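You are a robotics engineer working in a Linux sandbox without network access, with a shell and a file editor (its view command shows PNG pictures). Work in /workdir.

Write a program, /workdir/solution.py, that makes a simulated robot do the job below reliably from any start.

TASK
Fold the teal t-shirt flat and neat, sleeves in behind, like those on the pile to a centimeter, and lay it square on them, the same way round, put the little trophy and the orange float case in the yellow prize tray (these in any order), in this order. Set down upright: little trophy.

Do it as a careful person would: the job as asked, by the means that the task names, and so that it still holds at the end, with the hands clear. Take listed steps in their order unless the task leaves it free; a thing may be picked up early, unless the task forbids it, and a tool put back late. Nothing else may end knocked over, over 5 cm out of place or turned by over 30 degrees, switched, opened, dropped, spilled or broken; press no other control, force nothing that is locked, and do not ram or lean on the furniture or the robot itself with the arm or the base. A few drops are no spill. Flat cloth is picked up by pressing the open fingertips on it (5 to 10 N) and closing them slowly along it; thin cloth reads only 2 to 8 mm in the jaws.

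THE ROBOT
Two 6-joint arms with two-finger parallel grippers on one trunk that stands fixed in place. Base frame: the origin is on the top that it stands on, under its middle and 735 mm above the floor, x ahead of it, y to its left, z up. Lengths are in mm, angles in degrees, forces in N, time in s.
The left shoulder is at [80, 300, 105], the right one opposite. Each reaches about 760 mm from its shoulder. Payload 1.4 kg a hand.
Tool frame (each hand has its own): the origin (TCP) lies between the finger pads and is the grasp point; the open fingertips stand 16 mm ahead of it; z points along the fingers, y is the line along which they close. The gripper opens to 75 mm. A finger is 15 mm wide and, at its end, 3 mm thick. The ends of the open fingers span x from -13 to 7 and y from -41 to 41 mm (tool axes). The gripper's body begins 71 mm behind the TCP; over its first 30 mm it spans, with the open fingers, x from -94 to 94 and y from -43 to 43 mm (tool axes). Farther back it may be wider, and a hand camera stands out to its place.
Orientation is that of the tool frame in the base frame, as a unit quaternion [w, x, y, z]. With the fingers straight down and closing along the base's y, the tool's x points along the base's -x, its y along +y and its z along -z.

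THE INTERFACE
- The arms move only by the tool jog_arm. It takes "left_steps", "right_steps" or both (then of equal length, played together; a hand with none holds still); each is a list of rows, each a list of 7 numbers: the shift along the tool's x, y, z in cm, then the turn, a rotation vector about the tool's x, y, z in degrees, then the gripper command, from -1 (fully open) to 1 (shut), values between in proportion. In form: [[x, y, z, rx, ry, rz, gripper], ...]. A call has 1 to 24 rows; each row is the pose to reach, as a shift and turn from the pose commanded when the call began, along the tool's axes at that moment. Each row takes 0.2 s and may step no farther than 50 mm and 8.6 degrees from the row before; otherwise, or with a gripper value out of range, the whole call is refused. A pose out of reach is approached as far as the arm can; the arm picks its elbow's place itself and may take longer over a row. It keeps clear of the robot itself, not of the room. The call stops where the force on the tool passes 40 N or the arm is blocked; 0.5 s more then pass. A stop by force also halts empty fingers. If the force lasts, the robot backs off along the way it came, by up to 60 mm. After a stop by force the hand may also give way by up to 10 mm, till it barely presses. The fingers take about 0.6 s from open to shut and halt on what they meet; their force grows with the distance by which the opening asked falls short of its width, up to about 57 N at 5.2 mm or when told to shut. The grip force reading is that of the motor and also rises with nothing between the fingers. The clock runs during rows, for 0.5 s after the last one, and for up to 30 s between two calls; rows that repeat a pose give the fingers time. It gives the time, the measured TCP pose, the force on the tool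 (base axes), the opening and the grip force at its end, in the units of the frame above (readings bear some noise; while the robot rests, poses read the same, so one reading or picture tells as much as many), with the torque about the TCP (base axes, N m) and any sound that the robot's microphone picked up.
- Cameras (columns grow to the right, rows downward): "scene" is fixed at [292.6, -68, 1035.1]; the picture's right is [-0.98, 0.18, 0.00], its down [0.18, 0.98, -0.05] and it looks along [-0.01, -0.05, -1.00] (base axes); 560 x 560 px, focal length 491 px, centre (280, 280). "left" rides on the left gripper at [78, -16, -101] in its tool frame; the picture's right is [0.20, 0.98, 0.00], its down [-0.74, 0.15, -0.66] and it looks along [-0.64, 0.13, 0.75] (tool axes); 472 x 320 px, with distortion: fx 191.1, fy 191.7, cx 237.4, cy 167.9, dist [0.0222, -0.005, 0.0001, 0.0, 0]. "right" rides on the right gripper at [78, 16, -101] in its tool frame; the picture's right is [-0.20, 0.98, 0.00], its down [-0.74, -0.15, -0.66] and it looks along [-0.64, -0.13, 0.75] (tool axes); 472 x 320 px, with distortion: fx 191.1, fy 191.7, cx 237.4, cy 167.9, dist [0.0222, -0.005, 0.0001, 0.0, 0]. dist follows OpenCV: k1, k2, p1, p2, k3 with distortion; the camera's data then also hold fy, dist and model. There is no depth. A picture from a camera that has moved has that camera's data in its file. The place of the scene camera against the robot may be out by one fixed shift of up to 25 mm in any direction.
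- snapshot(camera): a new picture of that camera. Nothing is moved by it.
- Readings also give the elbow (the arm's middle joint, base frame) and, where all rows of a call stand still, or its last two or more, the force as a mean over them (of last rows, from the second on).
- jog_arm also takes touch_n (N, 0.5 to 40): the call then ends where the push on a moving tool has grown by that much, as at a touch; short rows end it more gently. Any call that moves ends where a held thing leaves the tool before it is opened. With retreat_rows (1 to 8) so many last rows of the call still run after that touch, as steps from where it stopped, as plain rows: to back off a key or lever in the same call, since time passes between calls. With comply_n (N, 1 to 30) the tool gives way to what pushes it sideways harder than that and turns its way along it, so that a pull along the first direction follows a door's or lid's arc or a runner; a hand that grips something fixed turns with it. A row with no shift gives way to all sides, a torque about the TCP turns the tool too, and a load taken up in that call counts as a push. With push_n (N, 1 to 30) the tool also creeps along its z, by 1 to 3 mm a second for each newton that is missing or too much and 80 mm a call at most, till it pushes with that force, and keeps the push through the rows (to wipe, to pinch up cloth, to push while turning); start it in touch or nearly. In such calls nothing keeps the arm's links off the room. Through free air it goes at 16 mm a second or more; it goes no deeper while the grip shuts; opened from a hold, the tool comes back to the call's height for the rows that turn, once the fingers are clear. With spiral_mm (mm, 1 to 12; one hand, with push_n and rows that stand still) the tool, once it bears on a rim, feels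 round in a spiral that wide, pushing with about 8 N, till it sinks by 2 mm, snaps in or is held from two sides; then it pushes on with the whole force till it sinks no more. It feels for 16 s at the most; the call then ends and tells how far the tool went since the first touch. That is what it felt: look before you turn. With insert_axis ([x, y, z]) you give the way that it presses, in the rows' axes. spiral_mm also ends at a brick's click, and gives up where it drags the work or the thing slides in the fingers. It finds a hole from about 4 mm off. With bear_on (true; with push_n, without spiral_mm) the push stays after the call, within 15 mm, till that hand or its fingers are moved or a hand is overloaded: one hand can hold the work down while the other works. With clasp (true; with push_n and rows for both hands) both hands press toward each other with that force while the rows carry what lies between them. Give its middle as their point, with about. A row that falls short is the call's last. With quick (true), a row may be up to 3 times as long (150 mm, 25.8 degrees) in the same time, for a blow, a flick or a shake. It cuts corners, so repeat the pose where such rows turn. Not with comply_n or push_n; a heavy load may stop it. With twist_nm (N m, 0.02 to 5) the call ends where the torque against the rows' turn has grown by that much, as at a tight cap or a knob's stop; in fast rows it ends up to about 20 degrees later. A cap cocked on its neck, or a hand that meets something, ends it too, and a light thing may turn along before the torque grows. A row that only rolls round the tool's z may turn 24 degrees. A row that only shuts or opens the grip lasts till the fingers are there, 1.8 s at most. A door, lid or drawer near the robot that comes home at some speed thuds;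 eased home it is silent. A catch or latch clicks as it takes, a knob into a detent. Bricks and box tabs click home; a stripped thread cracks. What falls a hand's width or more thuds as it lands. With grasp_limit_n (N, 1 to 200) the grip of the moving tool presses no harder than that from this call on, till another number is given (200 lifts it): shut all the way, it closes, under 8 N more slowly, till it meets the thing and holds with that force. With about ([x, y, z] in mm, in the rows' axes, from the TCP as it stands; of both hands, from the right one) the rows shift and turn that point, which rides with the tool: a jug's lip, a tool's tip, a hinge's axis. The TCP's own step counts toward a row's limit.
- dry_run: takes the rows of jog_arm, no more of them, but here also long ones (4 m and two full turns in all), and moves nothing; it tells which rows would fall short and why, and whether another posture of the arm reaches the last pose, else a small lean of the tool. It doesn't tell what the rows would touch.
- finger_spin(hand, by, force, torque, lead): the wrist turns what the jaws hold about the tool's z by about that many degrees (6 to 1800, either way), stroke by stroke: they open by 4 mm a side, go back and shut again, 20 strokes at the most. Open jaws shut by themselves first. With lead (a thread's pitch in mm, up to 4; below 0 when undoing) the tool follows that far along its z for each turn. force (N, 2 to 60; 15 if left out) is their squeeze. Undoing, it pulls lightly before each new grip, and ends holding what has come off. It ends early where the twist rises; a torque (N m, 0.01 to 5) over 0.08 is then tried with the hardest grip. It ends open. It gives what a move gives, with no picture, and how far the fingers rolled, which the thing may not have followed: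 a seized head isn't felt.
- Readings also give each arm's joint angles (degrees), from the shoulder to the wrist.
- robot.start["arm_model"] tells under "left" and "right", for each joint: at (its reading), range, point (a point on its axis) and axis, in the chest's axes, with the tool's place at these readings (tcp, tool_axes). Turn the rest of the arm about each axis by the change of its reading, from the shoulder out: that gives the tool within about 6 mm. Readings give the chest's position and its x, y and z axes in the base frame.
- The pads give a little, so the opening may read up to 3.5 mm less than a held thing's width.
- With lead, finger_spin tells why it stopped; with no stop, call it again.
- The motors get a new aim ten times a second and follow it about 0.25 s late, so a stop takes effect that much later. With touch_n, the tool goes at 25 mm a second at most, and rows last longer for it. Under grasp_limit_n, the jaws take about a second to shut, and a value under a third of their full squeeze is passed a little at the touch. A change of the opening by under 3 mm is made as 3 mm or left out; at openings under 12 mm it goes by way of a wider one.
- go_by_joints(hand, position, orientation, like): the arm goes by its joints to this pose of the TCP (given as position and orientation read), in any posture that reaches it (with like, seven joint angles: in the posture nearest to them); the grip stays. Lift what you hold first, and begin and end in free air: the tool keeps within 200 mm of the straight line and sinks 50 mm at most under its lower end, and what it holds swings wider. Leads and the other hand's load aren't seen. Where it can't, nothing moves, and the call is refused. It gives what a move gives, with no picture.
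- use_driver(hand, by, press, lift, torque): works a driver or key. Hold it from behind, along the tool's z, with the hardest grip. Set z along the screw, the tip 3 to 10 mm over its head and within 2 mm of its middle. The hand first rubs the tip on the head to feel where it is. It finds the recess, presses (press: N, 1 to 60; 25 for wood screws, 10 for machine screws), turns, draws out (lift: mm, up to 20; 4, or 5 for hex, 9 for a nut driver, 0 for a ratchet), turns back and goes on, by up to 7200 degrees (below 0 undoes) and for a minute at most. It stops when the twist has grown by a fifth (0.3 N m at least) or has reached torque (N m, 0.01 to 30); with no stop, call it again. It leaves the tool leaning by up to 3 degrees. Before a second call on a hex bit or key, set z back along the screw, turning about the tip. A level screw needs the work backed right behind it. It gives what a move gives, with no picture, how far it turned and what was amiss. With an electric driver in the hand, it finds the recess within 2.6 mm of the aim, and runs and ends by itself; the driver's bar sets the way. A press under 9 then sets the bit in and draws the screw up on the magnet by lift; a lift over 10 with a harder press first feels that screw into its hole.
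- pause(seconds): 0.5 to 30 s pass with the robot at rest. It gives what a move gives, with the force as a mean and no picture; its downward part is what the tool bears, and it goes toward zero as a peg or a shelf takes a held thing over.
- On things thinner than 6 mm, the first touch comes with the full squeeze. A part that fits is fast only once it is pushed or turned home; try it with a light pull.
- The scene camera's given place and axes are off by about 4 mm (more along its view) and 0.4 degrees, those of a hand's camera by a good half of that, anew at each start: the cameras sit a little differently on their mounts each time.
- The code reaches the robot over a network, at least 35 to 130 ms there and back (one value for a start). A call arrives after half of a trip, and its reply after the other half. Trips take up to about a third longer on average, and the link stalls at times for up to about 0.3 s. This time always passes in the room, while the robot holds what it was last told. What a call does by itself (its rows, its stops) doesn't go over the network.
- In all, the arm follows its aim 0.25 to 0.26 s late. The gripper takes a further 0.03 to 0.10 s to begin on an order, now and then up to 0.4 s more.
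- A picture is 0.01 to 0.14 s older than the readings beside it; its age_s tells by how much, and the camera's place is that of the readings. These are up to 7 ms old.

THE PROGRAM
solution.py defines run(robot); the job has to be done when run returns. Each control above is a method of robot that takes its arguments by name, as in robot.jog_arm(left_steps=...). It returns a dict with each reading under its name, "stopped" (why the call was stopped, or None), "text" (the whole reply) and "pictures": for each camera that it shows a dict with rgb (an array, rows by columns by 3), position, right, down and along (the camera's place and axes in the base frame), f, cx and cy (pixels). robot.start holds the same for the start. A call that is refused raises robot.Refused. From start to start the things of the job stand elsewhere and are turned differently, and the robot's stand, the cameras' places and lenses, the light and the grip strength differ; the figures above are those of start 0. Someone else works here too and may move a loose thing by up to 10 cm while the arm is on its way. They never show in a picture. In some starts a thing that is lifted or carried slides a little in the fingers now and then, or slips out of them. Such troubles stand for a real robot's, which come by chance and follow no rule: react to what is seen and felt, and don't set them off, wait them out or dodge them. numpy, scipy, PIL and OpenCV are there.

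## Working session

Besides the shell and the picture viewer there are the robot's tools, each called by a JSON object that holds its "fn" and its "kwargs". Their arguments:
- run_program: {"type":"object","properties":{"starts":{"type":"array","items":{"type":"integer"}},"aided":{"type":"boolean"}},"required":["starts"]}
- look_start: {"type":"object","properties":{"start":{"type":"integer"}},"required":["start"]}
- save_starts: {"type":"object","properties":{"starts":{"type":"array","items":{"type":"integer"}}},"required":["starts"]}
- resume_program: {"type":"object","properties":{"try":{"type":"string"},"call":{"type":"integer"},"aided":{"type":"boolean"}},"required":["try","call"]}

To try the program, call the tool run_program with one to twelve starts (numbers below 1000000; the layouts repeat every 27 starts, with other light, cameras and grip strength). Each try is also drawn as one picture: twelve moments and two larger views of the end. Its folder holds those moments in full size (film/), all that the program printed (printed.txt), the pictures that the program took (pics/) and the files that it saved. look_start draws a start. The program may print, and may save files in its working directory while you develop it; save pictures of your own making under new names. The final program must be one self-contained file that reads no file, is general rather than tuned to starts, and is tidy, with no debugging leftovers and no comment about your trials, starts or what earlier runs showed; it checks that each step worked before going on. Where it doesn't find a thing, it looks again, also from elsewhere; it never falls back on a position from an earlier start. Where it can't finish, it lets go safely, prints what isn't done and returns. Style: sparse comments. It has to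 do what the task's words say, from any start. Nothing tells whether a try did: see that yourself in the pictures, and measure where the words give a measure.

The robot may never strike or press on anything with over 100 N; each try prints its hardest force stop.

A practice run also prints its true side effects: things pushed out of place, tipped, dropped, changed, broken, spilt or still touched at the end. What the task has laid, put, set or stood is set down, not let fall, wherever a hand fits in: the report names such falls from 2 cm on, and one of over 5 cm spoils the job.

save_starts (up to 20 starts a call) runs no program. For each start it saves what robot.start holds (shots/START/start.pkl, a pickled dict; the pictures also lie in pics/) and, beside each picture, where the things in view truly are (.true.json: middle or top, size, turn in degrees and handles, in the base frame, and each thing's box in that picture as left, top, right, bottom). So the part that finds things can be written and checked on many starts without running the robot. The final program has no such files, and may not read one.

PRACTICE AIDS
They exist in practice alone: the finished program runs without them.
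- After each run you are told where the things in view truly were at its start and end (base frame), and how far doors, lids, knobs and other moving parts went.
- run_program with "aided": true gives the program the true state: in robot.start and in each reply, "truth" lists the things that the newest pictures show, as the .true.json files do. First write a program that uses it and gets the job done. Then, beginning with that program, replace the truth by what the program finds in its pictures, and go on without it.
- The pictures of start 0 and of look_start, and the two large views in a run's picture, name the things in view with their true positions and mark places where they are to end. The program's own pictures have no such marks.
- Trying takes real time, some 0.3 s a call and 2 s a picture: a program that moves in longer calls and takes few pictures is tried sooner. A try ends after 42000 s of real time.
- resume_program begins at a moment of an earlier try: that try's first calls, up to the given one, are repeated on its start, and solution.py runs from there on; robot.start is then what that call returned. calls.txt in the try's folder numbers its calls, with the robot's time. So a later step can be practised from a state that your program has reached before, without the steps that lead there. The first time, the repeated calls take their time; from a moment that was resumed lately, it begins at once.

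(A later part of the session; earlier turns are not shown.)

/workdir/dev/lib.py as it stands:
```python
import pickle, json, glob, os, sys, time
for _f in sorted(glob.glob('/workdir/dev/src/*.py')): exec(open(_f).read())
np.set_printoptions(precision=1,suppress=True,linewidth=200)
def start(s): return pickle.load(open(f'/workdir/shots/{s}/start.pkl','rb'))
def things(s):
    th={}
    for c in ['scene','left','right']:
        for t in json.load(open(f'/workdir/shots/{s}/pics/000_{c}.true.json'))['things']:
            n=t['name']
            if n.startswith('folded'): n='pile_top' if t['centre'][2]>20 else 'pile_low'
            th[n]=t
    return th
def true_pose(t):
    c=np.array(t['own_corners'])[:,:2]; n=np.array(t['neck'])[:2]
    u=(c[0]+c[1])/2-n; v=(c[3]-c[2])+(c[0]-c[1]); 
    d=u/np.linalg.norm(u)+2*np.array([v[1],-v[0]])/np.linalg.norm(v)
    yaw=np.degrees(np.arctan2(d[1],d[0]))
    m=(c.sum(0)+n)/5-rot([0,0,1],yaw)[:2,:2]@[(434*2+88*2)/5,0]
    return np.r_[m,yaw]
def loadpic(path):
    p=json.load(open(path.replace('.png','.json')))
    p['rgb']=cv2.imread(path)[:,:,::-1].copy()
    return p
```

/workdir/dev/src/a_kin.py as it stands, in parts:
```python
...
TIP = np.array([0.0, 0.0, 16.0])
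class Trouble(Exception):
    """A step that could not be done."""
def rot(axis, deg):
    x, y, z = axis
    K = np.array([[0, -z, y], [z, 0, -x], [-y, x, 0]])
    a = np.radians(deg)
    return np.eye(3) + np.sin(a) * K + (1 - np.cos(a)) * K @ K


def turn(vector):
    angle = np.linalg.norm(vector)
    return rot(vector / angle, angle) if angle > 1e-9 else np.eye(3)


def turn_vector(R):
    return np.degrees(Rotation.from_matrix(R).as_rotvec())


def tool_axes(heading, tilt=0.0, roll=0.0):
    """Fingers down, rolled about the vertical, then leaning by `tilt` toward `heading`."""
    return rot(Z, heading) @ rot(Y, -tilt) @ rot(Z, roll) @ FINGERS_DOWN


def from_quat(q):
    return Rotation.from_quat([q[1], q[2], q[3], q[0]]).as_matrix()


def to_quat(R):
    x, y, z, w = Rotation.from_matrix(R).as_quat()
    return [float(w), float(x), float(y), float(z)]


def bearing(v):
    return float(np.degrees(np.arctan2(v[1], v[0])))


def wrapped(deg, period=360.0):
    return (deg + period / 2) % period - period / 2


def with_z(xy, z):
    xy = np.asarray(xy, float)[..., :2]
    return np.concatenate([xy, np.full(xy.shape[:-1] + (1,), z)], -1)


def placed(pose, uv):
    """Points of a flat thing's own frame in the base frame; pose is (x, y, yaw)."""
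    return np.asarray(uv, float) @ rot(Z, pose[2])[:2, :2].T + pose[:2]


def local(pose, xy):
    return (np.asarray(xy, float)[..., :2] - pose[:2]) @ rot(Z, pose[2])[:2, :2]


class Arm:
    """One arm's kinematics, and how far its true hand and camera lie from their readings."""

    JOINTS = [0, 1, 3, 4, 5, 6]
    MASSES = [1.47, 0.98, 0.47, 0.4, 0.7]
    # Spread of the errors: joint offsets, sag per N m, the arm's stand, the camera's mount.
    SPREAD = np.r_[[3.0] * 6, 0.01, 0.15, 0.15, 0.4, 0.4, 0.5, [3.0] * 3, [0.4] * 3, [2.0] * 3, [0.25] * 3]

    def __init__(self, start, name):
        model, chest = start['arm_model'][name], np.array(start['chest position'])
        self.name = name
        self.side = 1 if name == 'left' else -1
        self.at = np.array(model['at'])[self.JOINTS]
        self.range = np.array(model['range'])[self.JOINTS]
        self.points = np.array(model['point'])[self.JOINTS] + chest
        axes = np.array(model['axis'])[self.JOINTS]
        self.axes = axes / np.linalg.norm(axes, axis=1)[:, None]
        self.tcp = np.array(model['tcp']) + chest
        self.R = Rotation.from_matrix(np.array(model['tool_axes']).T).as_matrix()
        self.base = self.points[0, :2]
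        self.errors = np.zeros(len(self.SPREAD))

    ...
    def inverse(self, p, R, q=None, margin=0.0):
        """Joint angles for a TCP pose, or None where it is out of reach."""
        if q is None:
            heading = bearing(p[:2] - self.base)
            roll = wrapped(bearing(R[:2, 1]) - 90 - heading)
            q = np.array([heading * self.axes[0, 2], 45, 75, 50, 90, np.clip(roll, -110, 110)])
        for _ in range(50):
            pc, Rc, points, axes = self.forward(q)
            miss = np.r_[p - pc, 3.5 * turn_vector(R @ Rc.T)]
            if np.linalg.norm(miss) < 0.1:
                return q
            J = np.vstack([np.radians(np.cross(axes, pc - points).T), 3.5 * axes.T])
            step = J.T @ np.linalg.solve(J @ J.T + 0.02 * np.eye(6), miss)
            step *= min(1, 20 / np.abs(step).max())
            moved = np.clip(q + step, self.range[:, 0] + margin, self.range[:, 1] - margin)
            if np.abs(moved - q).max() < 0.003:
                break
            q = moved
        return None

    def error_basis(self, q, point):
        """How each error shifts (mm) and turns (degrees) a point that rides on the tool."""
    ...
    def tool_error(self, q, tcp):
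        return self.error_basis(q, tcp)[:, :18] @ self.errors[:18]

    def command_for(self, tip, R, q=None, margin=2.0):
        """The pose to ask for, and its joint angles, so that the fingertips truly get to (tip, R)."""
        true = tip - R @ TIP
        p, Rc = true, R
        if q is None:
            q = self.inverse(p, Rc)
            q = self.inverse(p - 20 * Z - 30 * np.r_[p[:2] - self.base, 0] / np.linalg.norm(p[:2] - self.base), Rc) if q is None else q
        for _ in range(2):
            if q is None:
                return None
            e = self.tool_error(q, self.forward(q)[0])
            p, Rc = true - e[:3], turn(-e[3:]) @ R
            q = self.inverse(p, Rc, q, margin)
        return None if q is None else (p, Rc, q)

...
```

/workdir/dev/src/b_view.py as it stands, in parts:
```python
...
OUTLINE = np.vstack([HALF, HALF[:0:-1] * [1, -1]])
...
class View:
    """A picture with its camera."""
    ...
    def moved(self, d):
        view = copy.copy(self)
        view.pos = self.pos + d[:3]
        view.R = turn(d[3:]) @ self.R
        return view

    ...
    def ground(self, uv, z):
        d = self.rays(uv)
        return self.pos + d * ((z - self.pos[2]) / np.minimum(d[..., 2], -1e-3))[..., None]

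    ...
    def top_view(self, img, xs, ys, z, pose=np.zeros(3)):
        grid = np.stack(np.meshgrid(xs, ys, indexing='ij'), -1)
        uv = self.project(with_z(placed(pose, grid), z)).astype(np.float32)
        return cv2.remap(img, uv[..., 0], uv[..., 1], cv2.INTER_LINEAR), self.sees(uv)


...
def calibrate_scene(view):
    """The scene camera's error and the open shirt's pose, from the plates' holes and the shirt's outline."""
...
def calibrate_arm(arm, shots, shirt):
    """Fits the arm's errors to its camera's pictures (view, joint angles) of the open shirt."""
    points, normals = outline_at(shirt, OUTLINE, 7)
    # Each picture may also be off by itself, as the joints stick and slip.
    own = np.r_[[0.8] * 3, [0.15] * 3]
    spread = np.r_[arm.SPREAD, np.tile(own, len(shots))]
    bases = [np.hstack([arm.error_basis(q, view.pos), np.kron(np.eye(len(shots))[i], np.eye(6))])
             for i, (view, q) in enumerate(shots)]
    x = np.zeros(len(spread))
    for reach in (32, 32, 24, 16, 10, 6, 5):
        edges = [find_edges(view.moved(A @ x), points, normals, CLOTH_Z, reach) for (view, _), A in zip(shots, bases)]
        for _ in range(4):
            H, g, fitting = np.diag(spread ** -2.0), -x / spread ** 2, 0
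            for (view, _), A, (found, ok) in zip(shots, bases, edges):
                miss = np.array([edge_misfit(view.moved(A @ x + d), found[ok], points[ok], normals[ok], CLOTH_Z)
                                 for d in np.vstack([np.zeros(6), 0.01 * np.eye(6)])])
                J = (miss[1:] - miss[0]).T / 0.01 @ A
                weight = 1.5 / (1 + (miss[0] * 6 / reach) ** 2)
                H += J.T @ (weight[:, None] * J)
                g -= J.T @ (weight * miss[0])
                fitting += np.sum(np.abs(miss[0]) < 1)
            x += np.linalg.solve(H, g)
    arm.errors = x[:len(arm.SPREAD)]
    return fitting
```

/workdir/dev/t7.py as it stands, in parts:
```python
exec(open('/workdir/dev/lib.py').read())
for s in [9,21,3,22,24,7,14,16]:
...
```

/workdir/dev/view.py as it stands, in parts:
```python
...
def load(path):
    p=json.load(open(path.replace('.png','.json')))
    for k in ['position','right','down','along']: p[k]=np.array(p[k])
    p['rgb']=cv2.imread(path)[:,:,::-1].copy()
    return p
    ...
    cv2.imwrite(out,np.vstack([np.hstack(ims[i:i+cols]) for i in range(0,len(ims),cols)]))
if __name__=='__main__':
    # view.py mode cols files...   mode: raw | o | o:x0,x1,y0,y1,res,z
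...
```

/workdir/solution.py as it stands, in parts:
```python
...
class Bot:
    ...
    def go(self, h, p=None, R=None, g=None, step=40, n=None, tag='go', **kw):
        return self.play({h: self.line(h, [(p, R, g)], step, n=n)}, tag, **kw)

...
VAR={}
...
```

```bash
cd /workdir/dev; python3 - <<'E'
import re
s=open('src/a_kin.py').read()
s=s.replace("""    SPREAD = np.r_[[3.0] * 6, 0.01, 0.15, 0.15, 0.4, 0.4, 0.5, [3.0] * 3, [0.4] * 3, [2.0] * 3, [0.25] * 3]
""","""    SPREAD = np.r_[1, 1, 1.2, 3, 3, 3, 0.01, 0.08, 0.1, 0.25, 0.25, 0.3, [2.5] * 3, [0.35] * 3, [2.0] * 3, [0.25] * 3]
    USUAL = np.r_[[0] * 7, 0.03, 0.03, 0.4, 0.5, [0] * 13]
""")
s=s.replace("self.errors = np.zeros(len(self.SPREAD))","self.errors = self.USUAL.copy()")
s=s[:s.index("    def command_for")]+'''    def command_for(self, tip, R, q=None, margin=2.0):
        """The pose to ask for, and its joint angles, so that the fingertips truly get to (tip, R)."""
        true = tip - R @ TIP
        q, _ = self.inverse(true, R, q)
        e = self.tool_error(q, true)
        p, Rc = true - e[:3], turn(-e[3:]) @ R
        q, reached = self.inverse(p, Rc, q, margin)
        return (p, Rc, q) if reached else None

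    def reaches(self, tip, R, margin=4.0):
        return self.command_for(np.asarray(tip, float), R, margin=margin) is not None
'''
s=s.replace('''"""Joint angles for a TCP pose, or None where it is out of reach."""''','''"""Joint angles for a TCP pose, and whether they reach it."""''')
s=s.replace("                return q\n","                return q, True\n").replace("            q = moved\n        return None","            q = moved\n        return q, False")
open('src/a_kin.py','w').write(s)
s=open('src/b_view.py').read()
s=s.replace("    x = np.zeros(len(spread))\n","    usual = np.r_[arm.USUAL, np.zeros(6 * len(shots))]\n    x = usual.copy()\n").replace("-x / spread ** 2, 0","(usual - x) / spread ** 2, 0")
open('src/b_view.py','w').write(s)
E
cat > src/c_bot.py <<'E'


def glide(poses, step=40.0, swing=7.5):
    """Rows (tip, axes, gap) that lead from the first pose through the others."""
    rows = []
    for (p0, R0, g0), (p1, R1, g1) in zip(poses, poses[1:]):
        w = turn_vector(R1 @ R0.T)
        n = max(1, int(np.ceil(max(np.linalg.norm(p1 - p0) / step, np.linalg.norm(w) / swing))))
        rows += [(p0 + (p1 - p0) * k / n, turn(w * k / n) @ R0, g0 + (g1 - g0) * k / n) for k in range(1, n + 1)]
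    return rows


class Bot:
    """The robot, moved by where its fingertips truly are to go."""

    def __init__(self, robot):
        self.robot = robot
        self.read = robot.start
        self.left, self.right = Arm(robot.start, 'left'), Arm(robot.start, 'right')
        self.arms = self.left, self.right
        self.scene_error = np.zeros(6)
        for arm in self.arms:
            arm.gap = 75.0
            self.adopt(arm)

    def joints(self, arm):
        return np.array(self.read[arm.name + '_joint angles'])[Arm.JOINTS]

    def opening(self, arm):
        return self.read[arm.name + '_finger_gap']

    def reading(self, arm):
        return np.array(self.read[arm.name + '_position']), from_quat(self.read[arm.name + '_orientation'])

    def where(self, arm):
        p, R = self.reading(arm)
        e = arm.tool_error(self.joints(arm), p)
        R = turn(e[3:]) @ R
        return p + e[:3] + R @ TIP, R

    def adopt(self, arm):
        arm.asked = (*self.reading(arm), self.joints(arm))
        arm.aim = self.where(arm)

    def travel(self, arm, tip, R):
        """A move through free air; it also sets the commanded pose anew."""
        tip = np.asarray(tip, float)
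        asked = arm.command_for(tip, R)
        if asked is None:
            raise Trouble(f'the {arm.name} hand cannot reach {np.round(tip)}')
        like = np.zeros(7)
        like[Arm.JOINTS] = asked[2]
        self.read = self.robot.go_by_joints(hand=arm.name, position=asked[0].tolist(), orientation=to_quat(asked[1]), like=like.tolist())
        arm.asked, arm.aim = asked, (tip, R)
        self.check([arm])

    def play(self, paths, **options):
        """Runs rows (tip, axes, gap) for one arm or both."""
        count = max(len(rows) for rows in paths.values())
        plans = {}
        for arm, rows in paths.items():
            plans[arm], q = [], arm.asked[2]
            for tip, R, gap in rows + rows[-1:] * (count - len(rows)):
                asked = arm.command_for(tip, R, q, 1.0)
                if asked is None:
                    raise Trouble(f'the {arm.name} hand cannot reach {np.round(tip)}')
                q = asked[2]
                plans[arm].append((asked, (tip, R), gap))
        for part in np.array_split(np.arange(count), -(-count // 24)):
            for arm, plan in plans.items():
                p0, R0, _ = arm.asked
                options[arm.name + '_steps'] = [
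                    [*(R0.T @ (p - p0) / 10).tolist(), *turn_vector(R0.T @ R).tolist(), float(np.clip(1 - gap / 37.5, -1, 1))]
                    for (p, R, _), _, gap in (plan[k] for k in part)]
            self.read = self.robot.jog_arm(**options)
            for arm, plan in plans.items():
                arm.asked, arm.aim, arm.gap = plan[part[-1]]
            self.check(plans)

    def check(self, arms):
        if self.read['stopped'] or 'out of reach' in self.read['text']:
            for arm in arms:
                self.adopt(arm)
            raise Trouble('a move was cut short: ' + (self.read['stopped'] or 'out of reach'))

    def rows_to(self, arm, *poses, step=40.0):
        """Rows from the present aim through poses (tip, axes, gap); None keeps a value."""
        full = [(*arm.aim, arm.gap)]
        for pose in poses:
            full.append(tuple(old if new is None else new for old, new in zip(full[-1], pose)))
        return glide(full, step)

    def move(self, arm, *poses, step=40.0, **options):
        self.play({arm: self.rows_to(arm, *poses, step=step)}, **options)

    def park(self, arm):
        self.travel(arm, [185, 485 * arm.side, 205], tool_axes(55 * arm.side, 30))

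    def snapshot(self, camera):
        return View(self.robot.snapshot(camera=camera)['pictures'][camera])

    def scene(self):
        return self.snapshot('scene').moved(self.scene_error)

    def raw_look(self, arm):
        view = self.snapshot(arm.name)
        view.free[235:] = 0
        return view

    def look(self, arm):
        view = self.raw_look(arm)
        return view.moved(arm.error_basis(self.joints(arm), view.pos) @ arm.errors)


def leaning(arm, tip, closing=None, roll=0.0, least=0.0, margin=5.0):
    """The most upright tool axes that reach `tip`; `closing` is the bearing along which the fingers close."""
    heading = bearing(tip[:2] - arm.base)
    if closing is not None:
        roll = wrapped(closing - 90 - heading, 180)
    for tilt in np.arange(least, 61, 2.5):
        R = tool_axes(heading, tilt, roll)
        if arm.reaches(tip, R, margin):
            return R
    return None


def calibrate(bot):
    """Learns the errors of the cameras and arms from the open shirt, and gives its pose."""
    for arm in bot.arms:
        bot.park(arm)
    bot.scene_error, shirt = calibrate_scene(bot.scene())
    for arm in bot.arms:
        shots = []
        for u, v, z, tilt, roll in [(170, 190, 95, 0, 0), (150, 150, 75, 0, -50), (130, 60, 70, 0, 0), (110, 0, 60, 0, 60),
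                                    (130, -40, 60, 10, -50), (200, 80, 120, 15, 0), (270, 20, 50, 20, -30),
                                    (260, 110, 50, 0, 40), (330, 130, 70, 30, 0), (230, 170, 95, 5, -20)]:
            tip = with_z(placed(shirt, [u, v * arm.side]), z)
            R = leaning(arm, tip, roll=roll * arm.side, least=tilt, margin=8)
            if R is not None:
                bot.travel(arm, tip, R)
                shots.append((bot.raw_look(arm), bot.joints(arm)))
        bot.park(arm)
        if calibrate_arm(arm, shots, shirt) < 120:
            raise Trouble(f'the {arm.name} camera saw too little of the t-shirt')
    return shirt
E
cat > dbg.py <<'E'


import json, os, pickle, time
np.set_printoptions(precision=1, suppress=True, linewidth=200)
T0 = time.time()
LAST = {}


def log(*a):
    with open('log.txt', 'a') as f:
        print(f'[{time.time() - T0:.0f}]', *a, file=f)


_check = Bot.check
def check(self, arms):
    for arm in arms:
        tip, R = self.where(arm)
        log(f" t={self.read['t']:.1f} {arm.name[0]} aim={arm.aim[0]} d={tip - arm.aim[0]} dr={turn_vector(R @ arm.aim[1].T)} F={np.array(self.read[arm.name + '_ft_force'])} gap={self.opening(arm)} gf={self.read[arm.name + '_gripper_force']}", self.read['stopped'] or '')
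    _check(self, arms)
Bot.check = check


def snapshot(self, camera):
    r = self.robot.snapshot(camera=camera)
    LAST['truth'] = r.get('truth', [])
    LAST['n'] = LAST.get('n', 0) + 1
    return View(r['pictures'][camera])
Bot.snapshot = snapshot


def keep(view, tag):
    LAST['k'] = LAST.get('k', 0) + 1
    os.makedirs('v', exist_ok=True)
    name = f"v/{LAST['k']:02d}_{tag}"
    cv2.imwrite(name + '.png', view.rgb[:, :, ::-1])
    pickle.dump(dict(pos=view.pos, R=view.R, f=view.f, c=view.c, k=view.k, truth=LAST.get('truth')), open(name + '.pkl', 'wb'))
    log('pic', name)
    return view


def true_shirt():
    return [t for t in LAST['truth'] if t['name'] == 'teal t-shirt'][0]


def show(bot, tag):
    keep(bot.scene(), 'S_' + tag)
    try:
        t = true_shirt()
        log(tag, {k: t[k] for k in t if k not in ('name', 'box', 'corners')})
    except IndexError:
        pass


def peek(bot, arm, tag):
    keep(bot.look(arm), arm.name[0] + '_' + tag)


def true_frame(side):
    t = true_shirt()
    k = 0 if side > 0 else 1
    seen = np.array([t['neck'], t['own_corners'][k], t['own_corners'][3 - k]])[:, :2]
    model = np.array([(0, 0), (434, 166.5 * side), (88, 252 * side)])
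    return least_squares(lambda x: (placed(x, model) - seen).ravel(), np.r_[seen[0], 0]).x


def variant(robot):
    return VAR[round(float(robot.start['pictures']['scene']['f']), 1)]


def save_cal(bot):
    pickle.dump((bot.scene_error, bot.left.errors, bot.right.errors), open('cal.pkl', 'wb'))
    log('cal', bot.scene_error, bot.left.errors, bot.right.errors)
E
cat > build.py <<'E'
import sys, pickle, glob
# build.py [experiment.py] start:variant ...
table={}
for a in sys.argv[2:]:
    s,v=a.split(':')
    st=pickle.load(open(f'/workdir/shots/{s}/start.pkl','rb'))
    k=round(float(st['pictures']['scene']['f']),1); assert k not in table
    table[k]=v
src=''.join(open(f).read() for f in sorted(glob.glob('/workdir/dev/src/*.py')))
if len(sys.argv)>1: src+=open('/workdir/dev/dbg.py').read()+f'\nVAR={table}\n'+open(sys.argv[1]).read()
compile(src,'solution.py','exec')
open('/workdir/solution.py','w').write(src)
E
cat > vw.py <<'E'
# vw.py x0,x1,y0,y1,res,z COLS files(v/*.png)  -> dev/o.png ; scene pictures are drawn from above
exec(open('/workdir/dev/lib.py').read())
def loadv(f):
    d=pickle.load(open(f[:-4]+'.pkl','rb'))
    v=View(dict(rgb=cv2.imread(f)[:,:,::-1].copy(),position=d['pos'],right=d['R'][:,0],down=d['R'][:,1],along=d['R'][:,2],f=d['f'][0],fy=d['f'][1],cx=d['c'][0]+.5,cy=d['c'][1]+.5,dist=d['k']))
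    v.truth=d['truth']
    if '_S_' not in f: v.free[235:]=0
    return v
def ortho(v,x0,x1,y0,y1,res,z=2):
    im=v.top_view(v.rgb,np.arange(x1,x0,-res),np.arange(y1,y0,-res),z)[0][:,:,::-1].copy()
    for x in range(int(np.ceil(x0/50))*50,int(x1),50):
        for y in range(int(np.ceil(y0/50))*50,int(y1),50):
            im[int((x1-x)/res),int((y1-y)/res)]=(0,0,255) if x%100==0 and y%100==0 else (255,255,255)
    for x in range(int(np.ceil(x0/100))*100,int(x1),100): cv2.putText(im,str(x),(0,int((x1-x)/res)+4),0,0.35,(0,0,255))
    for y in range(int(np.ceil(y0/100))*100,int(y1),100): cv2.putText(im,str(y),(int((y1-y)/res)-10,im.shape[0]-3),0,0.35,(0,0,255))
    return im
def sheet(ims,cols,out='/workdir/dev/o.png'):
    h=max(i.shape[0] for i in ims); w=max(i.shape[1] for i in ims)
    ims=[cv2.copyMakeBorder(i,0,h-i.shape[0],0,w-i.shape[1],0) for i in ims]
    while len(ims)%cols: ims.append(np.zeros_like(ims[0]))
    cv2.imwrite(out,np.vstack([np.hstack(ims[i:i+cols]) for i in range(0,len(ims),cols)]))
def label(im,f):
    cv2.putText(im,f.split('/')[-3].split('_')[1]+' '+os.path.basename(f)[:-4],(28,12),0,0.42,(0,255,255),1); return im
if __name__=='__main__' and len(sys.argv)>3:
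    a=[float(x) for x in sys.argv[1].split(',')]; ims=[]
    for f in sys.argv[3:]:
        if '_S_' in f: im=ortho(loadv(f),*a)
        else: im=cv2.imread(f)[0:250,90:400].copy()
        ims.append(label(im,f))
    sheet(ims,int(sys.argv[2]))
E
cat > e4.py <<'E'


def edge_pinch(bot, arm, edge, inward, inside=22.0, outside=8.0, lean=3.0, deep=7.0, tag=''):
    """edge: xy on the edge; inward: bearing into the cloth."""
    n = rot(Z, inward) @ X
    gap = inside + outside
    mid = with_z(edge, 0) + n * (inside - outside) / 2
    R = leaning(arm, mid + 40 * Z, closing=inward)
    R = rot(np.cross(n, Z), lean) @ R
    lift = gap / 2 * abs(np.sin(np.radians(lean)))
    bot.travel(arm, mid + 70 * Z, leaning(arm, mid + 70 * Z, closing=inward))
    bot.move(arm, (mid + 25 * Z, R, gap), (mid + 8 * Z, R, gap), (mid + (lift - 5) * Z, R, gap), step=14)
    floor = bot.where(arm)[0][2]
    log('floor', floor - lift)
    peek(bot, arm, tag + 'down')
    low = with_z(mid, floor - deep)
    k = int(gap / 6)
    rows = [(low, R, gap)] + [(low + n * gap / 2 * i / k - Z * lift * i / k, R, gap * (1 - i / k)) for i in range(1, k + 1)]
    bot.play({arm: rows + rows[-1:]})
    peek(bot, arm, tag + 'shut')
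    return with_z(rows[-1][0], floor - lift), R


def carry(bot, arm, p0, R0, p1, R1, height, n=14, tag=''):
    w = turn_vector(R1 @ R0.T)
    n = max(n, int(np.linalg.norm(w) / 7) + 1)
    rows = [(p0 + 2 * Z, R0, 0)]
    for k in range(1, n + 1):
        s = k / n
        p = p0 + (p1 - p0) * (0.3 * s + 0.7 * (1 - np.cos(np.pi * s)) / 2) + Z * height * np.sin(np.pi * s)
        R = turn(w * s) @ R0
        r = with_z(p[:2] - arm.base, 0); r /= np.linalg.norm(r)
        for t in range(0, 40, 2):
            Q = rot(np.cross(r, Z), t) @ R
            if arm.reaches(p, Q, 3):
                break
        rows.append((p, Q, 0))
    rows = glide([(*arm.aim, 0)] + rows, 45, 8)
    half = len(rows) // 2 + 1
    bot.play({arm: rows[:half]})
    peek(bot, arm, tag + 'top'); show(bot, tag + 'top')
    bot.play({arm: rows[half:]})
    peek(bot, arm, tag + 'over')


def let_go(bot, arm, way, sweep, tag=''):
    p, R = arm.aim
    d = rot(Z, way) @ X
    if sweep:
        bot.move(arm, (p + 3 * d, R, 12), (p + 6 * d, R, 12), (p + sweep * d, R, 12), step=10)
    else:
        bot.move(arm, (p + Z, R, 30), (p + 2 * Z, R, 30))
    p = arm.aim[0] + 50 * Z
    bot.move(arm, (p, leaning(arm, p, closing=bearing(R[:, 1])), None), step=25)
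    peek(bot, arm, tag + 'left')


def fold(bot, arm, shirt, uv, inward, tag, line=100.0, inside=22.0, outside=8.0, lean=3.0, high=0.85, sweep=35, end_z=12.0, du=0.0, back=0.0):
    s = arm.side
    inward = shirt[2] - s * inward
    p0, R0 = edge_pinch(bot, arm, placed(shirt, [uv[0], uv[1] * s]), inward, inside, outside, lean, tag=tag)
    u, v = local(shirt, p0)
    p1 = with_z(placed(shirt, [u + du, 2 * line * s - v]), end_z)
    way = 2 * shirt[2] - inward + 180
    R1 = leaning(arm, p1, closing=way)
    R1 = R1 if R1[:, 1] @ R0[:, 1] > 0 else R1 @ rot(Z, 180)
    for b in np.arange(back, -1, -5):
        Q = rot(np.cross(rot(Z, way) @ X, Z), -b) @ R1
        if arm.reaches(p1, Q):
            break
    log('back', b)
    carry(bot, arm, p0, R0, p1, Q, high * (abs(v) - line), tag=tag)
    let_go(bot, arm, way, sweep, tag)
    bot.park(arm)
    show(bot, tag)


CUFF = (142, 232)


def run(robot):
    bot = Bot(robot)
    var = variant(robot)
    shirt = calibrate(bot)
    save_cal(bot)
    for arm, v in zip((bot.right, bot.left), var):
        show(bot, 'before')
        shirt = true_frame(arm.side)
        log('variant', v, shirt)
        try:
            if v == 'A':
                fold(bot, arm, shirt, CUFF, 122, 'Acuff')
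            if v == 'B':
                fold(bot, arm, shirt, CUFF, 122, 'Bcuff', lean=30, inside=14, outside=8, sweep=0)
            if v == 'C':
                fold(bot, arm, shirt, (290, 166.5), 90, 'Cside')
            if v == 'D':
                fold(bot, arm, shirt, (290, 166.5), 90, 'Dside', inside=12, outside=8, sweep=0)
            if v == 'E':
                fold(bot, arm, shirt, (225, 166.5), 90, 'Eside', lean=30, inside=14, high=1.0)
            if v == 'F':
                fold(bot, arm, shirt, (175, 211.5), 122, 'Fcuff', inside=14, high=1.0, du=-10)
        except Trouble as e:
            log(e)
            bot.move(arm, (arm.aim[0] + 30 * Z, None, 40))
            bot.park(arm)
E
cd ..; python3 dev/build.py dev/e4.py 5:AD 17:CB 23:EF; cat > dev/fake.py <<'E'
# runs solution.py against a kinematic stand-in (pictures are rendered teal outlines) to catch plain bugs
import sys,os; exec(open('/workdir/dev/lib.py').read())
class Refused(Exception): pass
class Fake:
    Refused=Refused
    def __init__(s,n):
        s.start=start(n); s.th=things(n); s.pose=true_pose(s.th['teal t-shirt']); s.r=dict(s.start); s.arm={h:Arm(s.start,h) for h in('left','right')}
        s.cmd={h:(np.array(s.r[h+'_position']),from_quat(s.r[h+'_orientation'])) for h in s.arm}; s.c0=dict(s.cmd); s.r['stopped']=None; s.r['text']=''; s.calls=0
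    def set(s,h,p,R,g=None):
        s.cmd[h]=(p,R); p=p.copy(); p[2]=max(p[2],-R[2,2]*16)
        q,ok=s.arm[h].inverse(p,R,np.array(s.r[h+'_joint angles'])[Arm.JOINTS])
        if not ok: q,ok=s.arm[h].inverse(p,R)
        if not ok: print('FAKE: unreachable',h,p)
        a=np.zeros(7); a[Arm.JOINTS]=q; s.r=dict(s.r); s.r.update({h+'_position':p.tolist(),h+'_orientation':to_quat(R),h+'_joint angles':a.tolist()})
        if g is not None: s.r[h+'_finger_gap']=max(3,37.5*(1-g))
    def go_by_joints(s,hand,position,orientation,like=None):
        s.calls+=1; s.r['t']+=1.2; s.set(hand,np.array(position),from_quat(orientation)); return s.r
    def jog_arm(s,**kw):
        s.calls+=1
        for h in s.arm:
            rows=kw.get(h+'_steps')
            if not rows: continue
            assert 1<=len(rows)<=24; p0,R0=s.cmd[h]; pp,Rp=p0,R0; k=3 if kw.get('quick') else 1
            for r in rows:
                p,R=p0+R0@np.array(r[:3])*10,R0@turn(np.array(r[3:6]))
                if np.linalg.norm(p-pp)>50*k or np.linalg.norm(turn_vector(R@Rp.T))>8.6*k: raise Refused(f'step {np.linalg.norm(p-pp)} {np.linalg.norm(turn_vector(R@Rp.T))}')
                pp,Rp=p,R; s.set(h,p,R,r[6])
            s.r['t']+=.2*len(rows)+.5
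        return s.r
    def pause(s,seconds): return s.r
    def snapshot(s,camera):
        pic=dict(s.start['pictures'][camera])
        if camera!='scene':
            p0,R0=s.c0[camera]; p,R=np.array(s.r[camera+'_position']),from_quat(s.r[camera+'_orientation']); Q=R@R0.T
            pic['position']=p+Q@(np.array(pic['position'])-p0)
            for k in('right','down','along'): pic[k]=Q@np.array(pic[k])
            v=View(pic); h,w=v.light.shape; uv=np.stack(np.meshgrid(np.arange(w),np.arange(h)),-1)
            g=local(s.pose,v.ground(uv,2)).astype(np.float32)
            m=np.full((1200,1200,3),150,np.uint8); cv2.fillPoly(m,[np.round((OUTLINE+600)*16).astype(np.int32)],(50,130,135),cv2.LINE_AA,4)
            pic['rgb']=cv2.remap(m,g[...,0]+600,g[...,1]+600,cv2.INTER_LINEAR,borderMode=cv2.BORDER_REPLICATE)
        return dict(pictures={camera:pic},truth=list(s.th.values()))
if __name__=='__main__':
    for n in sys.argv[1:]:
        os.makedirs('/tmp/fake',exist_ok=True); os.chdir('/tmp/fake'); os.system('rm -rf log.txt v')
        g={}; exec(open('/workdir/solution.py').read(),g); f=Fake(int(n)); g['run'](f)
        print(n,'calls',f.calls,'t',round(f.r['t'])); os.system("grep -v ' t=\\|pic \\|centre' log.txt | cut -c1-150")
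E
python3 dev/fake.py 5 17 23
```

```text
[3] cal [-5.4 14.4 -8.9  0.2 -0.1 -0.1] [-0.  -0.2  0.2 -0.1 -0.2  0.   0.  -0.   0.   0.2  0.5  0.   0.5 -0.8 -0.2  0.1 -0.1  0.   0.   0.   0.8 -0.1
[3] variant A [102.9 -60.    0.1]
[3] floor -0.9422162355181914
[3] back 0.0
[3] variant D [103.1 -60.    0.1]
[3] floor 0.4211671065613637
[3] back 0.0
[3] cal [ 2.8  7.2 -3.6 -0.  -0.3  0. ] [-0.1 -0.3  0.2 -0.  -0.1 -0.   0.  -0.   0.   0.1  0.5  0.   0.7 -1.5 -0.2  0.1 -0.   0.   0.   0.1  0.5 -0.1
[3] variant C [89.9 34.   0.1]
[3] floor -0.13349615678275806
[3] back 0.0
[3] variant B [90.1 34.   0.1]
[3] floor -4.9970413797891196
[3] back 0.0
[3] cal [-5.7  0.5 -5.7  0.1  0.  -0. ] [-0.1 -0.3  0.2 -0.  -0.2 -0.   0.   0.   0.   0.2  0.5  0.   0.8 -1.5 -0.3  0.1 -0.   0.  -0.  -0.   0.7 -0.1
[3] variant E [102.9 -10.    0.1]
[3] floor -5.002479115527689
[3] back 0.0
[3] variant F [103.1 -10.    0.1]
[3] floor -0.4278415453840634
[3] back 0.0
5 calls 40 t 53
17 calls 40 t 57
23 calls 40 t 53
```

{"fn": "run_program", "kwargs": {"starts": [5,17,23], "aided": true}}

```text
start 5: the program ran to its end; ended at 61 s after 77 calls; force stops 0; side effects: none; picture: runs/007_start5/film.png
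truly, at the start (base frame, mm): teal t-shirt middle [306.0, -60.0, 2.0], its own corners (two of the hem, then the upper outer ends) [[537.0, 107.0, 2.0], [537.0, -226.0, 2.0], [191.0, -312.0, 3.0], [191.0, 192.0, 3.0]], the middle of its top edge [103.0, -60.0, 2.0], 100% lying open; little trophy middle [477.0, -285.0, 26.0], turned 128.0 degrees; derby tray top [223.0, -402.0, 4.0], turned 106.0 degrees; orange float case middle [490.0, -402.0, 11.0], turned 153.0 degrees; folded teal t-shirt middle [336.0, 343.0, 31.0], turned 83.0 degrees; folded teal t-shirt middle [337.0, 345.0, 10.0], turned 80.0 degrees; jig case middle [432.0, 510.0, 8.0], turned 96.0 degrees; yellow prize tray middle [223.0, -402.0, 14.0], turned 106.0 degrees; spoon case middle [342.0, 507.0, 8.0], turned 82.0 degrees; flat box left side middle [349.0, 591.0, 2.0], turned to 0.0 degrees (shut 90.0, open 0.0); flat box left front ear middle [445.0, 591.0, 2.0], turned to -0.0 degrees (shut 90.0, open 0.0); flat box front wall middle [443.0, 705.0, 2.0], turned to -0.0 degrees (shut 90.0, open 0.0); flat box middle [349.0, 705.0, 2.0], turned 90.0 degrees; flat box wall top middle [469.0, 705.0, 2.0], turned to -0.0 degrees (shut 90.0, open 0.0); flat box inner wall middle [494.0, 705.0, 2.0], turned to 0.0 degrees (shut 90.0, open 0.0)
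truly, at the end (base frame, mm): teal t-shirt middle [311.0, -45.0, 6.0], its own corners (two of the hem, then the upper outer ends) [[496.0, 66.0, 5.0], [498.0, -214.0, 4.0], [216.0, -8.0, 23.0], [245.0, 150.0, 2.0]], the middle of its top edge [107.0, -67.0, 2.0], 67% lying open; little trophy middle [477.0, -285.0, 26.0], turned 128.0 degrees; derby tray top [223.0, -402.0, 4.0], turned 106.0 degrees; orange float case middle [490.0, -402.0, 11.0], turned 153.0 degrees; yellow prize tray middle [223.0, -402.0, 14.0], turned 106.0 degrees; folded teal t-shirt middle [336.0, 343.0, 31.0], turned 83.0 degrees; folded teal t-shirt middle [337.0, 345.0, 10.0], turned 80.0 degrees
truly, parts that move: flat box left side turns from 90 (shut) to 0 (open) degrees: 0 at the start, 0 to 0 on the way, 0 at the end; flat box left front ear turns from 90 (shut) to 0 (open) degrees: -0 at the start, -0 to -0 on the way, -0 at the end; flat box front wall turns from 90 (shut) to 0 (open) degrees: -0 at the start, -0 to -0 on the way, -0 at the end; flat box wall top turns from 90 (shut) to 0 (open) degrees: -0 at the start, -0 to -0 on the way, -0 at the end; flat box inner wall turns from 90 (shut) to 0 (open) degrees: 0 at the start, 0 to 0 on the way, 0 at the end; flat box left lid wing turns from 90 (shut) to 0 (open) degrees: 0 at the start, 0 to 0 on the way, 0 at the end; flat box left back ear turns from 90 (shut) to 0 (open) degrees: 0 at the start, 0 to 0 on the way, 0 at the end; flat box lid turns from 90 (shut) to 0 (open) degrees: -0 at the start, -0 to -0 on the way, -0 at the end

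start 17: the program ran to its end; ended at 72 s after 77 calls; force stops 0; side effects: none; picture: runs/007_start17/film.png
truly, at the start (base frame, mm): teal t-shirt middle [293.0, 34.0, 2.0], its own corners (two of the hem, then the upper outer ends) [[524.0, 201.0, 2.0], [524.0, -132.0, 2.0], [178.0, -218.0, 3.0], [178.0, 286.0, 3.0]], the middle of its top edge [90.0, 34.0, 2.0], 100% lying open; little trophy middle [392.0, -277.0, 26.0], turned 141.0 degrees; derby tray top [230.0, -303.0, 4.0], turned 98.0 degrees; orange float case middle [493.0, -213.0, 11.0], turned 75.0 degrees; folded teal t-shirt middle [398.0, 437.0, 31.0], turned 100.0 degrees; folded teal t-shirt middle [399.0, 427.0, 10.0], turned 98.0 degrees; yellow prize tray middle [230.0, -303.0, 14.0], turned 98.0 degrees; jig case middle [432.0, 610.0, 8.0], turned 96.0 degrees; flat box left front ear middle [445.0, 691.0, 2.0], turned to -0.0 degrees (shut 90.0, open 0.0)
truly, at the end (base frame, mm): teal t-shirt middle [301.0, 19.0, 7.0], its own corners (two of the hem, then the upper outer ends) [[528.0, 127.0, 6.0], [472.0, -89.0, 2.0], [241.0, -180.0, 2.0], [242.0, 40.0, 22.0]], the middle of its top edge [97.0, 31.0, 2.0], 67% lying open; little trophy middle [392.0, -277.0, 26.0], turned 141.0 degrees; derby tray top [230.0, -303.0, 4.0], turned 98.0 degrees; orange float case middle [493.0, -213.0, 11.0], turned 75.0 degrees; yellow prize tray middle [230.0, -303.0, 14.0], turned 98.0 degrees; folded teal t-shirt middle [398.0, 437.0, 31.0], turned 100.0 degrees; folded teal t-shirt middle [399.0, 427.0, 10.0], turned 98.0 degrees
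truly, parts that move: flat box left front ear turns from 90 (shut) to 0 (open) degrees: -0 at the start, -0 to -0 on the way, -0 at the end; flat box left lid wing turns from 90 (shut) to 0 (open) degrees: 0 at the start, 0 to 0 on the way, 0 at the end; flat box left back ear turns from 90 (shut) to 0 (open) degrees: 0 at the start, 0 to 0 on the way, 0 at the end; flat box left side turns from 90 (shut) to 0 (open) degrees: 0 at the start, 0 to 0 on the way, 0 at the end; flat box lid turns from 90 (shut) to 0 (open) degrees: -0 at the start, -0 to -0 on the way, -0 at the end; flat box back wall turns from 90 (shut) to 0 (open) degrees: -0 at the start, -0 to -0 on the way, -0 at the end; flat box lid flap turns from 90 (shut) to 0 (open) degrees: 0 at the start, 0 to 0 on the way, 0 at the end

start 23: the program ran to its end; ended at 66 s after 77 calls; force stops 0; side effects: none; picture: runs/007_start23/film.png
truly, at the start (base frame, mm): teal t-shirt middle [306.0, -10.0, 2.0], its own corners (two of the hem, then the upper outer ends) [[537.0, 157.0, 2.0], [537.0, -176.0, 2.0], [191.0, -262.0, 3.0], [191.0, 242.0, 3.0]], the middle of its top edge [103.0, -10.0, 2.0], 100% lying open; little trophy middle [444.0, -355.0, 26.0], turned 144.0 degrees; derby tray top [270.0, -369.0, 4.0], turned 97.0 degrees; orange float case middle [529.0, -338.0, 11.0], turned -40.0 degrees; folded teal t-shirt middle [378.0, 389.0, 31.0], turned 107.0 degrees; folded teal t-shirt middle [379.0, 382.0, 10.0], turned 104.0 degrees; yellow prize tray middle [270.0, -369.0, 14.0], turned 97.0 degrees; spoon case middle [342.0, 557.0, 8.0], turned 82.0 degrees; jig case middle [432.0, 560.0, 8.0], turned 96.0 degrees; flat box left side middle [349.0, 641.0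, 2.0], turned to 0.0 degrees (shut 90.0, open 0.0); flat box left front ear middle [445.0, 641.0, 2.0], turned to -0.0 degrees (shut 90.0, open 0.0)
truly, at the end (base frame, mm): teal t-shirt middle [311.0, -33.0, 5.0], its own corners (two of the hem, then the upper outer ends) [[542.0, 65.0, 7.0], [535.0, -176.0, 2.0], [192.0, -258.0, 2.0], [290.0, 42.0, 26.0]], the middle of its top edge [107.0, -4.0, 2.0], 80% lying open; little trophy middle [444.0, -355.0, 26.0], turned 144.0 degrees; derby tray top [270.0, -369.0, 4.0], turned 97.0 degrees; orange float case middle [529.0, -338.0, 11.0], turned -40.0 degrees; sinker tin middle [252.0, 555.0, 8.0], turned 90.0 degrees; yellow prize tray middle [270.0, -369.0, 14.0], turned 97.0 degrees; flat box left lid wing middle [163.0, 651.0, 2.0], turned to 0.0 degrees (shut 90.0, open 0.0); spoon case middle [342.0, 557.0, 8.0], turned 82.0 degrees; flat box left back ear middle [255.0, 641.0, 2.0], turned to 0.0 degrees (shut 90.0, open 0.0); folded teal t-shirt middle [378.0, 389.0, 31.0], turned 107.0 degrees; folded teal t-shirt middle [379.0, 382.0, 10.0], turned 104.0 degrees; flat box left side middle [349.0, 641.0, 2.0], turned to 0.0 degrees (shut 90.0, open 0.0); flat box lid middle [165.0, 755.0, 2.0], turned to -0.0 degrees (shut 90.0, open 0.0); flat box back wall middle [254.0, 755.0, 2.0], turned to -0.0 degrees (shut 90.0, open 0.0); flat box left front ear middle [445.0, 641.0, 2.0], turned to -0.0 degrees (shut 90.0, open 0.0); flat box middle [349.0, 755.0, 2.0], turned 90.0 degrees
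truly, parts that move: flat box left side turns from 90 (shut) to 0 (open) degrees: 0 at the start, 0 to 0 on the way, 0 at the end; flat box left front ear turns from 90 (shut) to 0 (open) degrees: -0 at the start, -0 to -0 on the way, -0 at the end; flat box front wall turns from 90 (shut) to 0 (open) degrees: -0 at the start, -0 to -0 on the way, -0 at the end; flat box left lid wing turns from 90 (shut) to 0 (open) degrees: 0 at the start, 0 to 0 on the way, 0 at the end; flat box left back ear turns from 90 (shut) to 0 (open) degrees: 0 at the start, 0 to 0 on the way, 0 at the end; flat box lid turns from 90 (shut) to 0 (open) degrees: -0 at the start, -0 to -0 on the way, -0 at the end; flat box back wall turns from 90 (shut) to 0 (open) degrees: -0 at the start, -0 to -0 on the way, -0 at the end; flat box lid flap turns from 90 (shut) to 0 (open) degrees: 0 at the start, 0 to 0 on the way, 0 at the end
```

```bash
cd /workdir; for s in 5 17 23; do echo == $s; sed -n '/variant/,$p' runs/007_start$s/log.txt | grep -v 'pic \|centre' | grep 'variant\|floor\|gf=[1-9]\|cut\|reach' | cut -c1-150; done; python3 dev/vw.py 60,580,-350,250,1.9,2 6 runs/007_start5/v/{02,03,04,06,07,08}* runs/007_start5/v/{10,11,12,14,15,16}* runs/007_start17/v/{02,03,04,06,07,08}* runs/007_start17/v/{10,11,12,14,15,16}*  2>&1 | tail -1; ls runs/007_start5/v
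```

```text
== 5
[53] variant A [102.9 -60.    0.1]
[60] floor -0.39700516544505116
[79]  t=38.0 r aim=[ 233.4 -273.2   -7.4] d=[ 2.5 -3.3  8.7] dr=[-0.3 -0.5 -0.3] F=[ 1.9 -2.1 10.2] gap=2.3 gf=54.2 
[99]  t=40.3 r aim=[ 233.3 -159.9  102.1] d=[ 0.4 -0.2 -1.9] dr=[ 0.3  0.1 -0. ] F=[-3.4 -4.1 -3.9] gap=2.1 gf=53.8 
[119]  t=42.4 r aim=[233.2 -46.5  12. ] d=[-1.8 -2.3  1. ] dr=[ 0.3  0.2 -0.1] F=[-5.8 -4.9 -0.2] gap=2.1 gf=53.8 
[154] variant D [104.9 -68.8   1.2]
[167] floor 0.570005866359259
[199]  t=52.5 l aim=[391.7  91.7  -6.4] d=[-0.3  1.   8.1] dr=[-0.7 -0.2 -0.2] F=[-3.   1.5  2.7] gap=1.9 gf=53.6 
[239]  t=54.9 l aim=[392.8  37.3  52.6] d=[-0.8  0.9  1.9] dr=[-0.4  0.3 -0.3] F=[-11.5   8.6  -4.2] gap=1.9 gf=54.4 
[267]  t=57.0 l aim=[393.9 -17.2  12. ] d=[-0.2 -0.3  4.6] dr=[-0.4 -0.1  0. ] F=[0.2 0.2 2.1] gap=1.9 gf=54.0 
== 17
[60] variant C [89.9 34.   0.1]
[67] floor -2.807554204793346
[86]  t=42.4 r aim=[ 380.  -110.2   -9.8] d=[-1.  -2.   8.5] dr=[ 0.9 -0.1  0.1] F=[-2.3 -3.2  3.4] gap=2.7 gf=12.5 
[108]  t=45.0 r aim=[380.  -65.7  42.4] d=[-0.6 -0.7  0.4] dr=[ 0.4 -0.   0.1] F=[-9.4 -7.2 -2.4] gap=2.7 gf=12.5 
[131]  t=47.4 r aim=[379.9 -21.2  12. ] d=[ 0.3 -1.2  4.4] dr=[0.6 0.1 0.3] F=[ 0.2 -0.7  1.4] gap=2.7 gf=12.4 
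[170] variant B [93.1 28.2 -0.1]
[180] floor 0.9929860594918241
[194]  t=58.2 l aim=[228.1 248.   -6. ] d=[-3.9 -1.4  9.1] dr=[-0.6  1.3  0.6] F=[2.4 1.8 6.2] gap=1.5 gf=35.2 
[217]  t=60.6 l aim=[227.8 127.9 108.6] d=[-1.7  0.4 -1. ] dr=[-0.3  0.2 -0.5] F=[-3.2  2.2 -0.7] gap=1.5 gf=34.6 
[242]  t=63.0 l aim=[227.6   7.8  12. ] d=[0.2 0.8 0.7] dr=[-0.3 -0.  -0.5] F=[0.4 0.7 2. ] gap=1.5 gf=34.7 
== 23
[57] variant E [102.9 -10.    0.1]
[62] floor -3.651188949739187
[71]  t=40.4 r aim=[ 328.  -162.3  -10.7] d=[1.8 1.4 7.1] dr=[ 0.9 -0.1 -0.4] F=[ 1.2 -3.4  5.7] gap=0.0 gf=15.4 
[83]  t=42.8 r aim=[ 328.  -109.8   56.7] d=[ 0.5 -0.2 -1.6] dr=[ 0.5 -0.5  0.1] F=[-6.7 -2.6 -3.4] gap=0.0 gf=14.8 
[87]  t=45.2 r aim=[327.9 -57.3  12. ] d=[-1.  -0.9 -1.1] dr=[0.  0.1 0.3] F=[-4.1 -3.4 -0.3] gap=0.0 gf=14.7 
[96] variant F [103.1 -10.    0.1]
[104] floor 0.6689444185305955
[123]  t=55.8 l aim=[270.5 189.8  -6.3] d=[2.5 1.9 8. ] dr=[ 0.3 -0.7  0.2] F=[2.4 1.8 5.6] gap=2.1 gf=34.4 
[153]  t=58.2 l aim=[265.6  90.2 106. ] d=[ 0.3 -0.1 -0.1] dr=[-0.5 -0.4 -0.3] F=[-3.   3.6 -2.4] gap=2.1 gf=34.3 
[184]  t=60.5 l aim=[260.7  -9.5  12. ] d=[-1.3 -0.9  2.8] dr=[-0.4 -0.4 -0.2] F=[1.  0.1 2.1] gap=2.1 gf=34.1 
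TypeError: 'NoneType' object is not subscriptable
01_S_before.pkl
01_S_before.png
02_r_Acuffdown.pkl
02_r_Acuffdown.png
03_r_Acuffshut.pkl
03_r_Acuffshut.png
04_r_Acufftop.pkl
04_r_Acufftop.png
05_S_Acufftop.pkl
05_S_Acufftop.png
06_r_Acuffover.pkl
06_r_Acuffover.png
07_r_Acuffleft.pkl
07_r_Acuffleft.png
08_S_Acuff.pkl
08_S_Acuff.png
09_S_before.pkl
09_S_before.png
10_l_Dsidedown.pkl
10_l_Dsidedown.png
11_l_Dsideshut.pkl
11_l_Dsideshut.png
12_l_Dsidetop.pkl
12_l_Dsidetop.png
13_S_Dsidetop.pkl
13_S_Dsidetop.png
14_l_Dsideover.pkl
14_l_Dsideover.png
15_l_Dsideleft.pkl
15_l_Dsideleft.png
16_S_Dside.pkl
16_S_Dside.png
```

```bash
cd /workdir; sed -i 's/im=cv2.imread(f)\[0:250,90:400\].copy()/im=cv2.imread(f)[0:230,105:385].copy()/; s/for f in sys.argv\[3:\]:/for f in [f for f in sys.argv[3:] if f.endswith("png")]:/' dev/vw.py; python3 dev/vw.py 60,580,-330,300,2.25,2 6 runs/007_start{5,17,23}/v/{02,03,04,06,07,08,10,11,12,14,15,16}*
```

```text
(no output)
```

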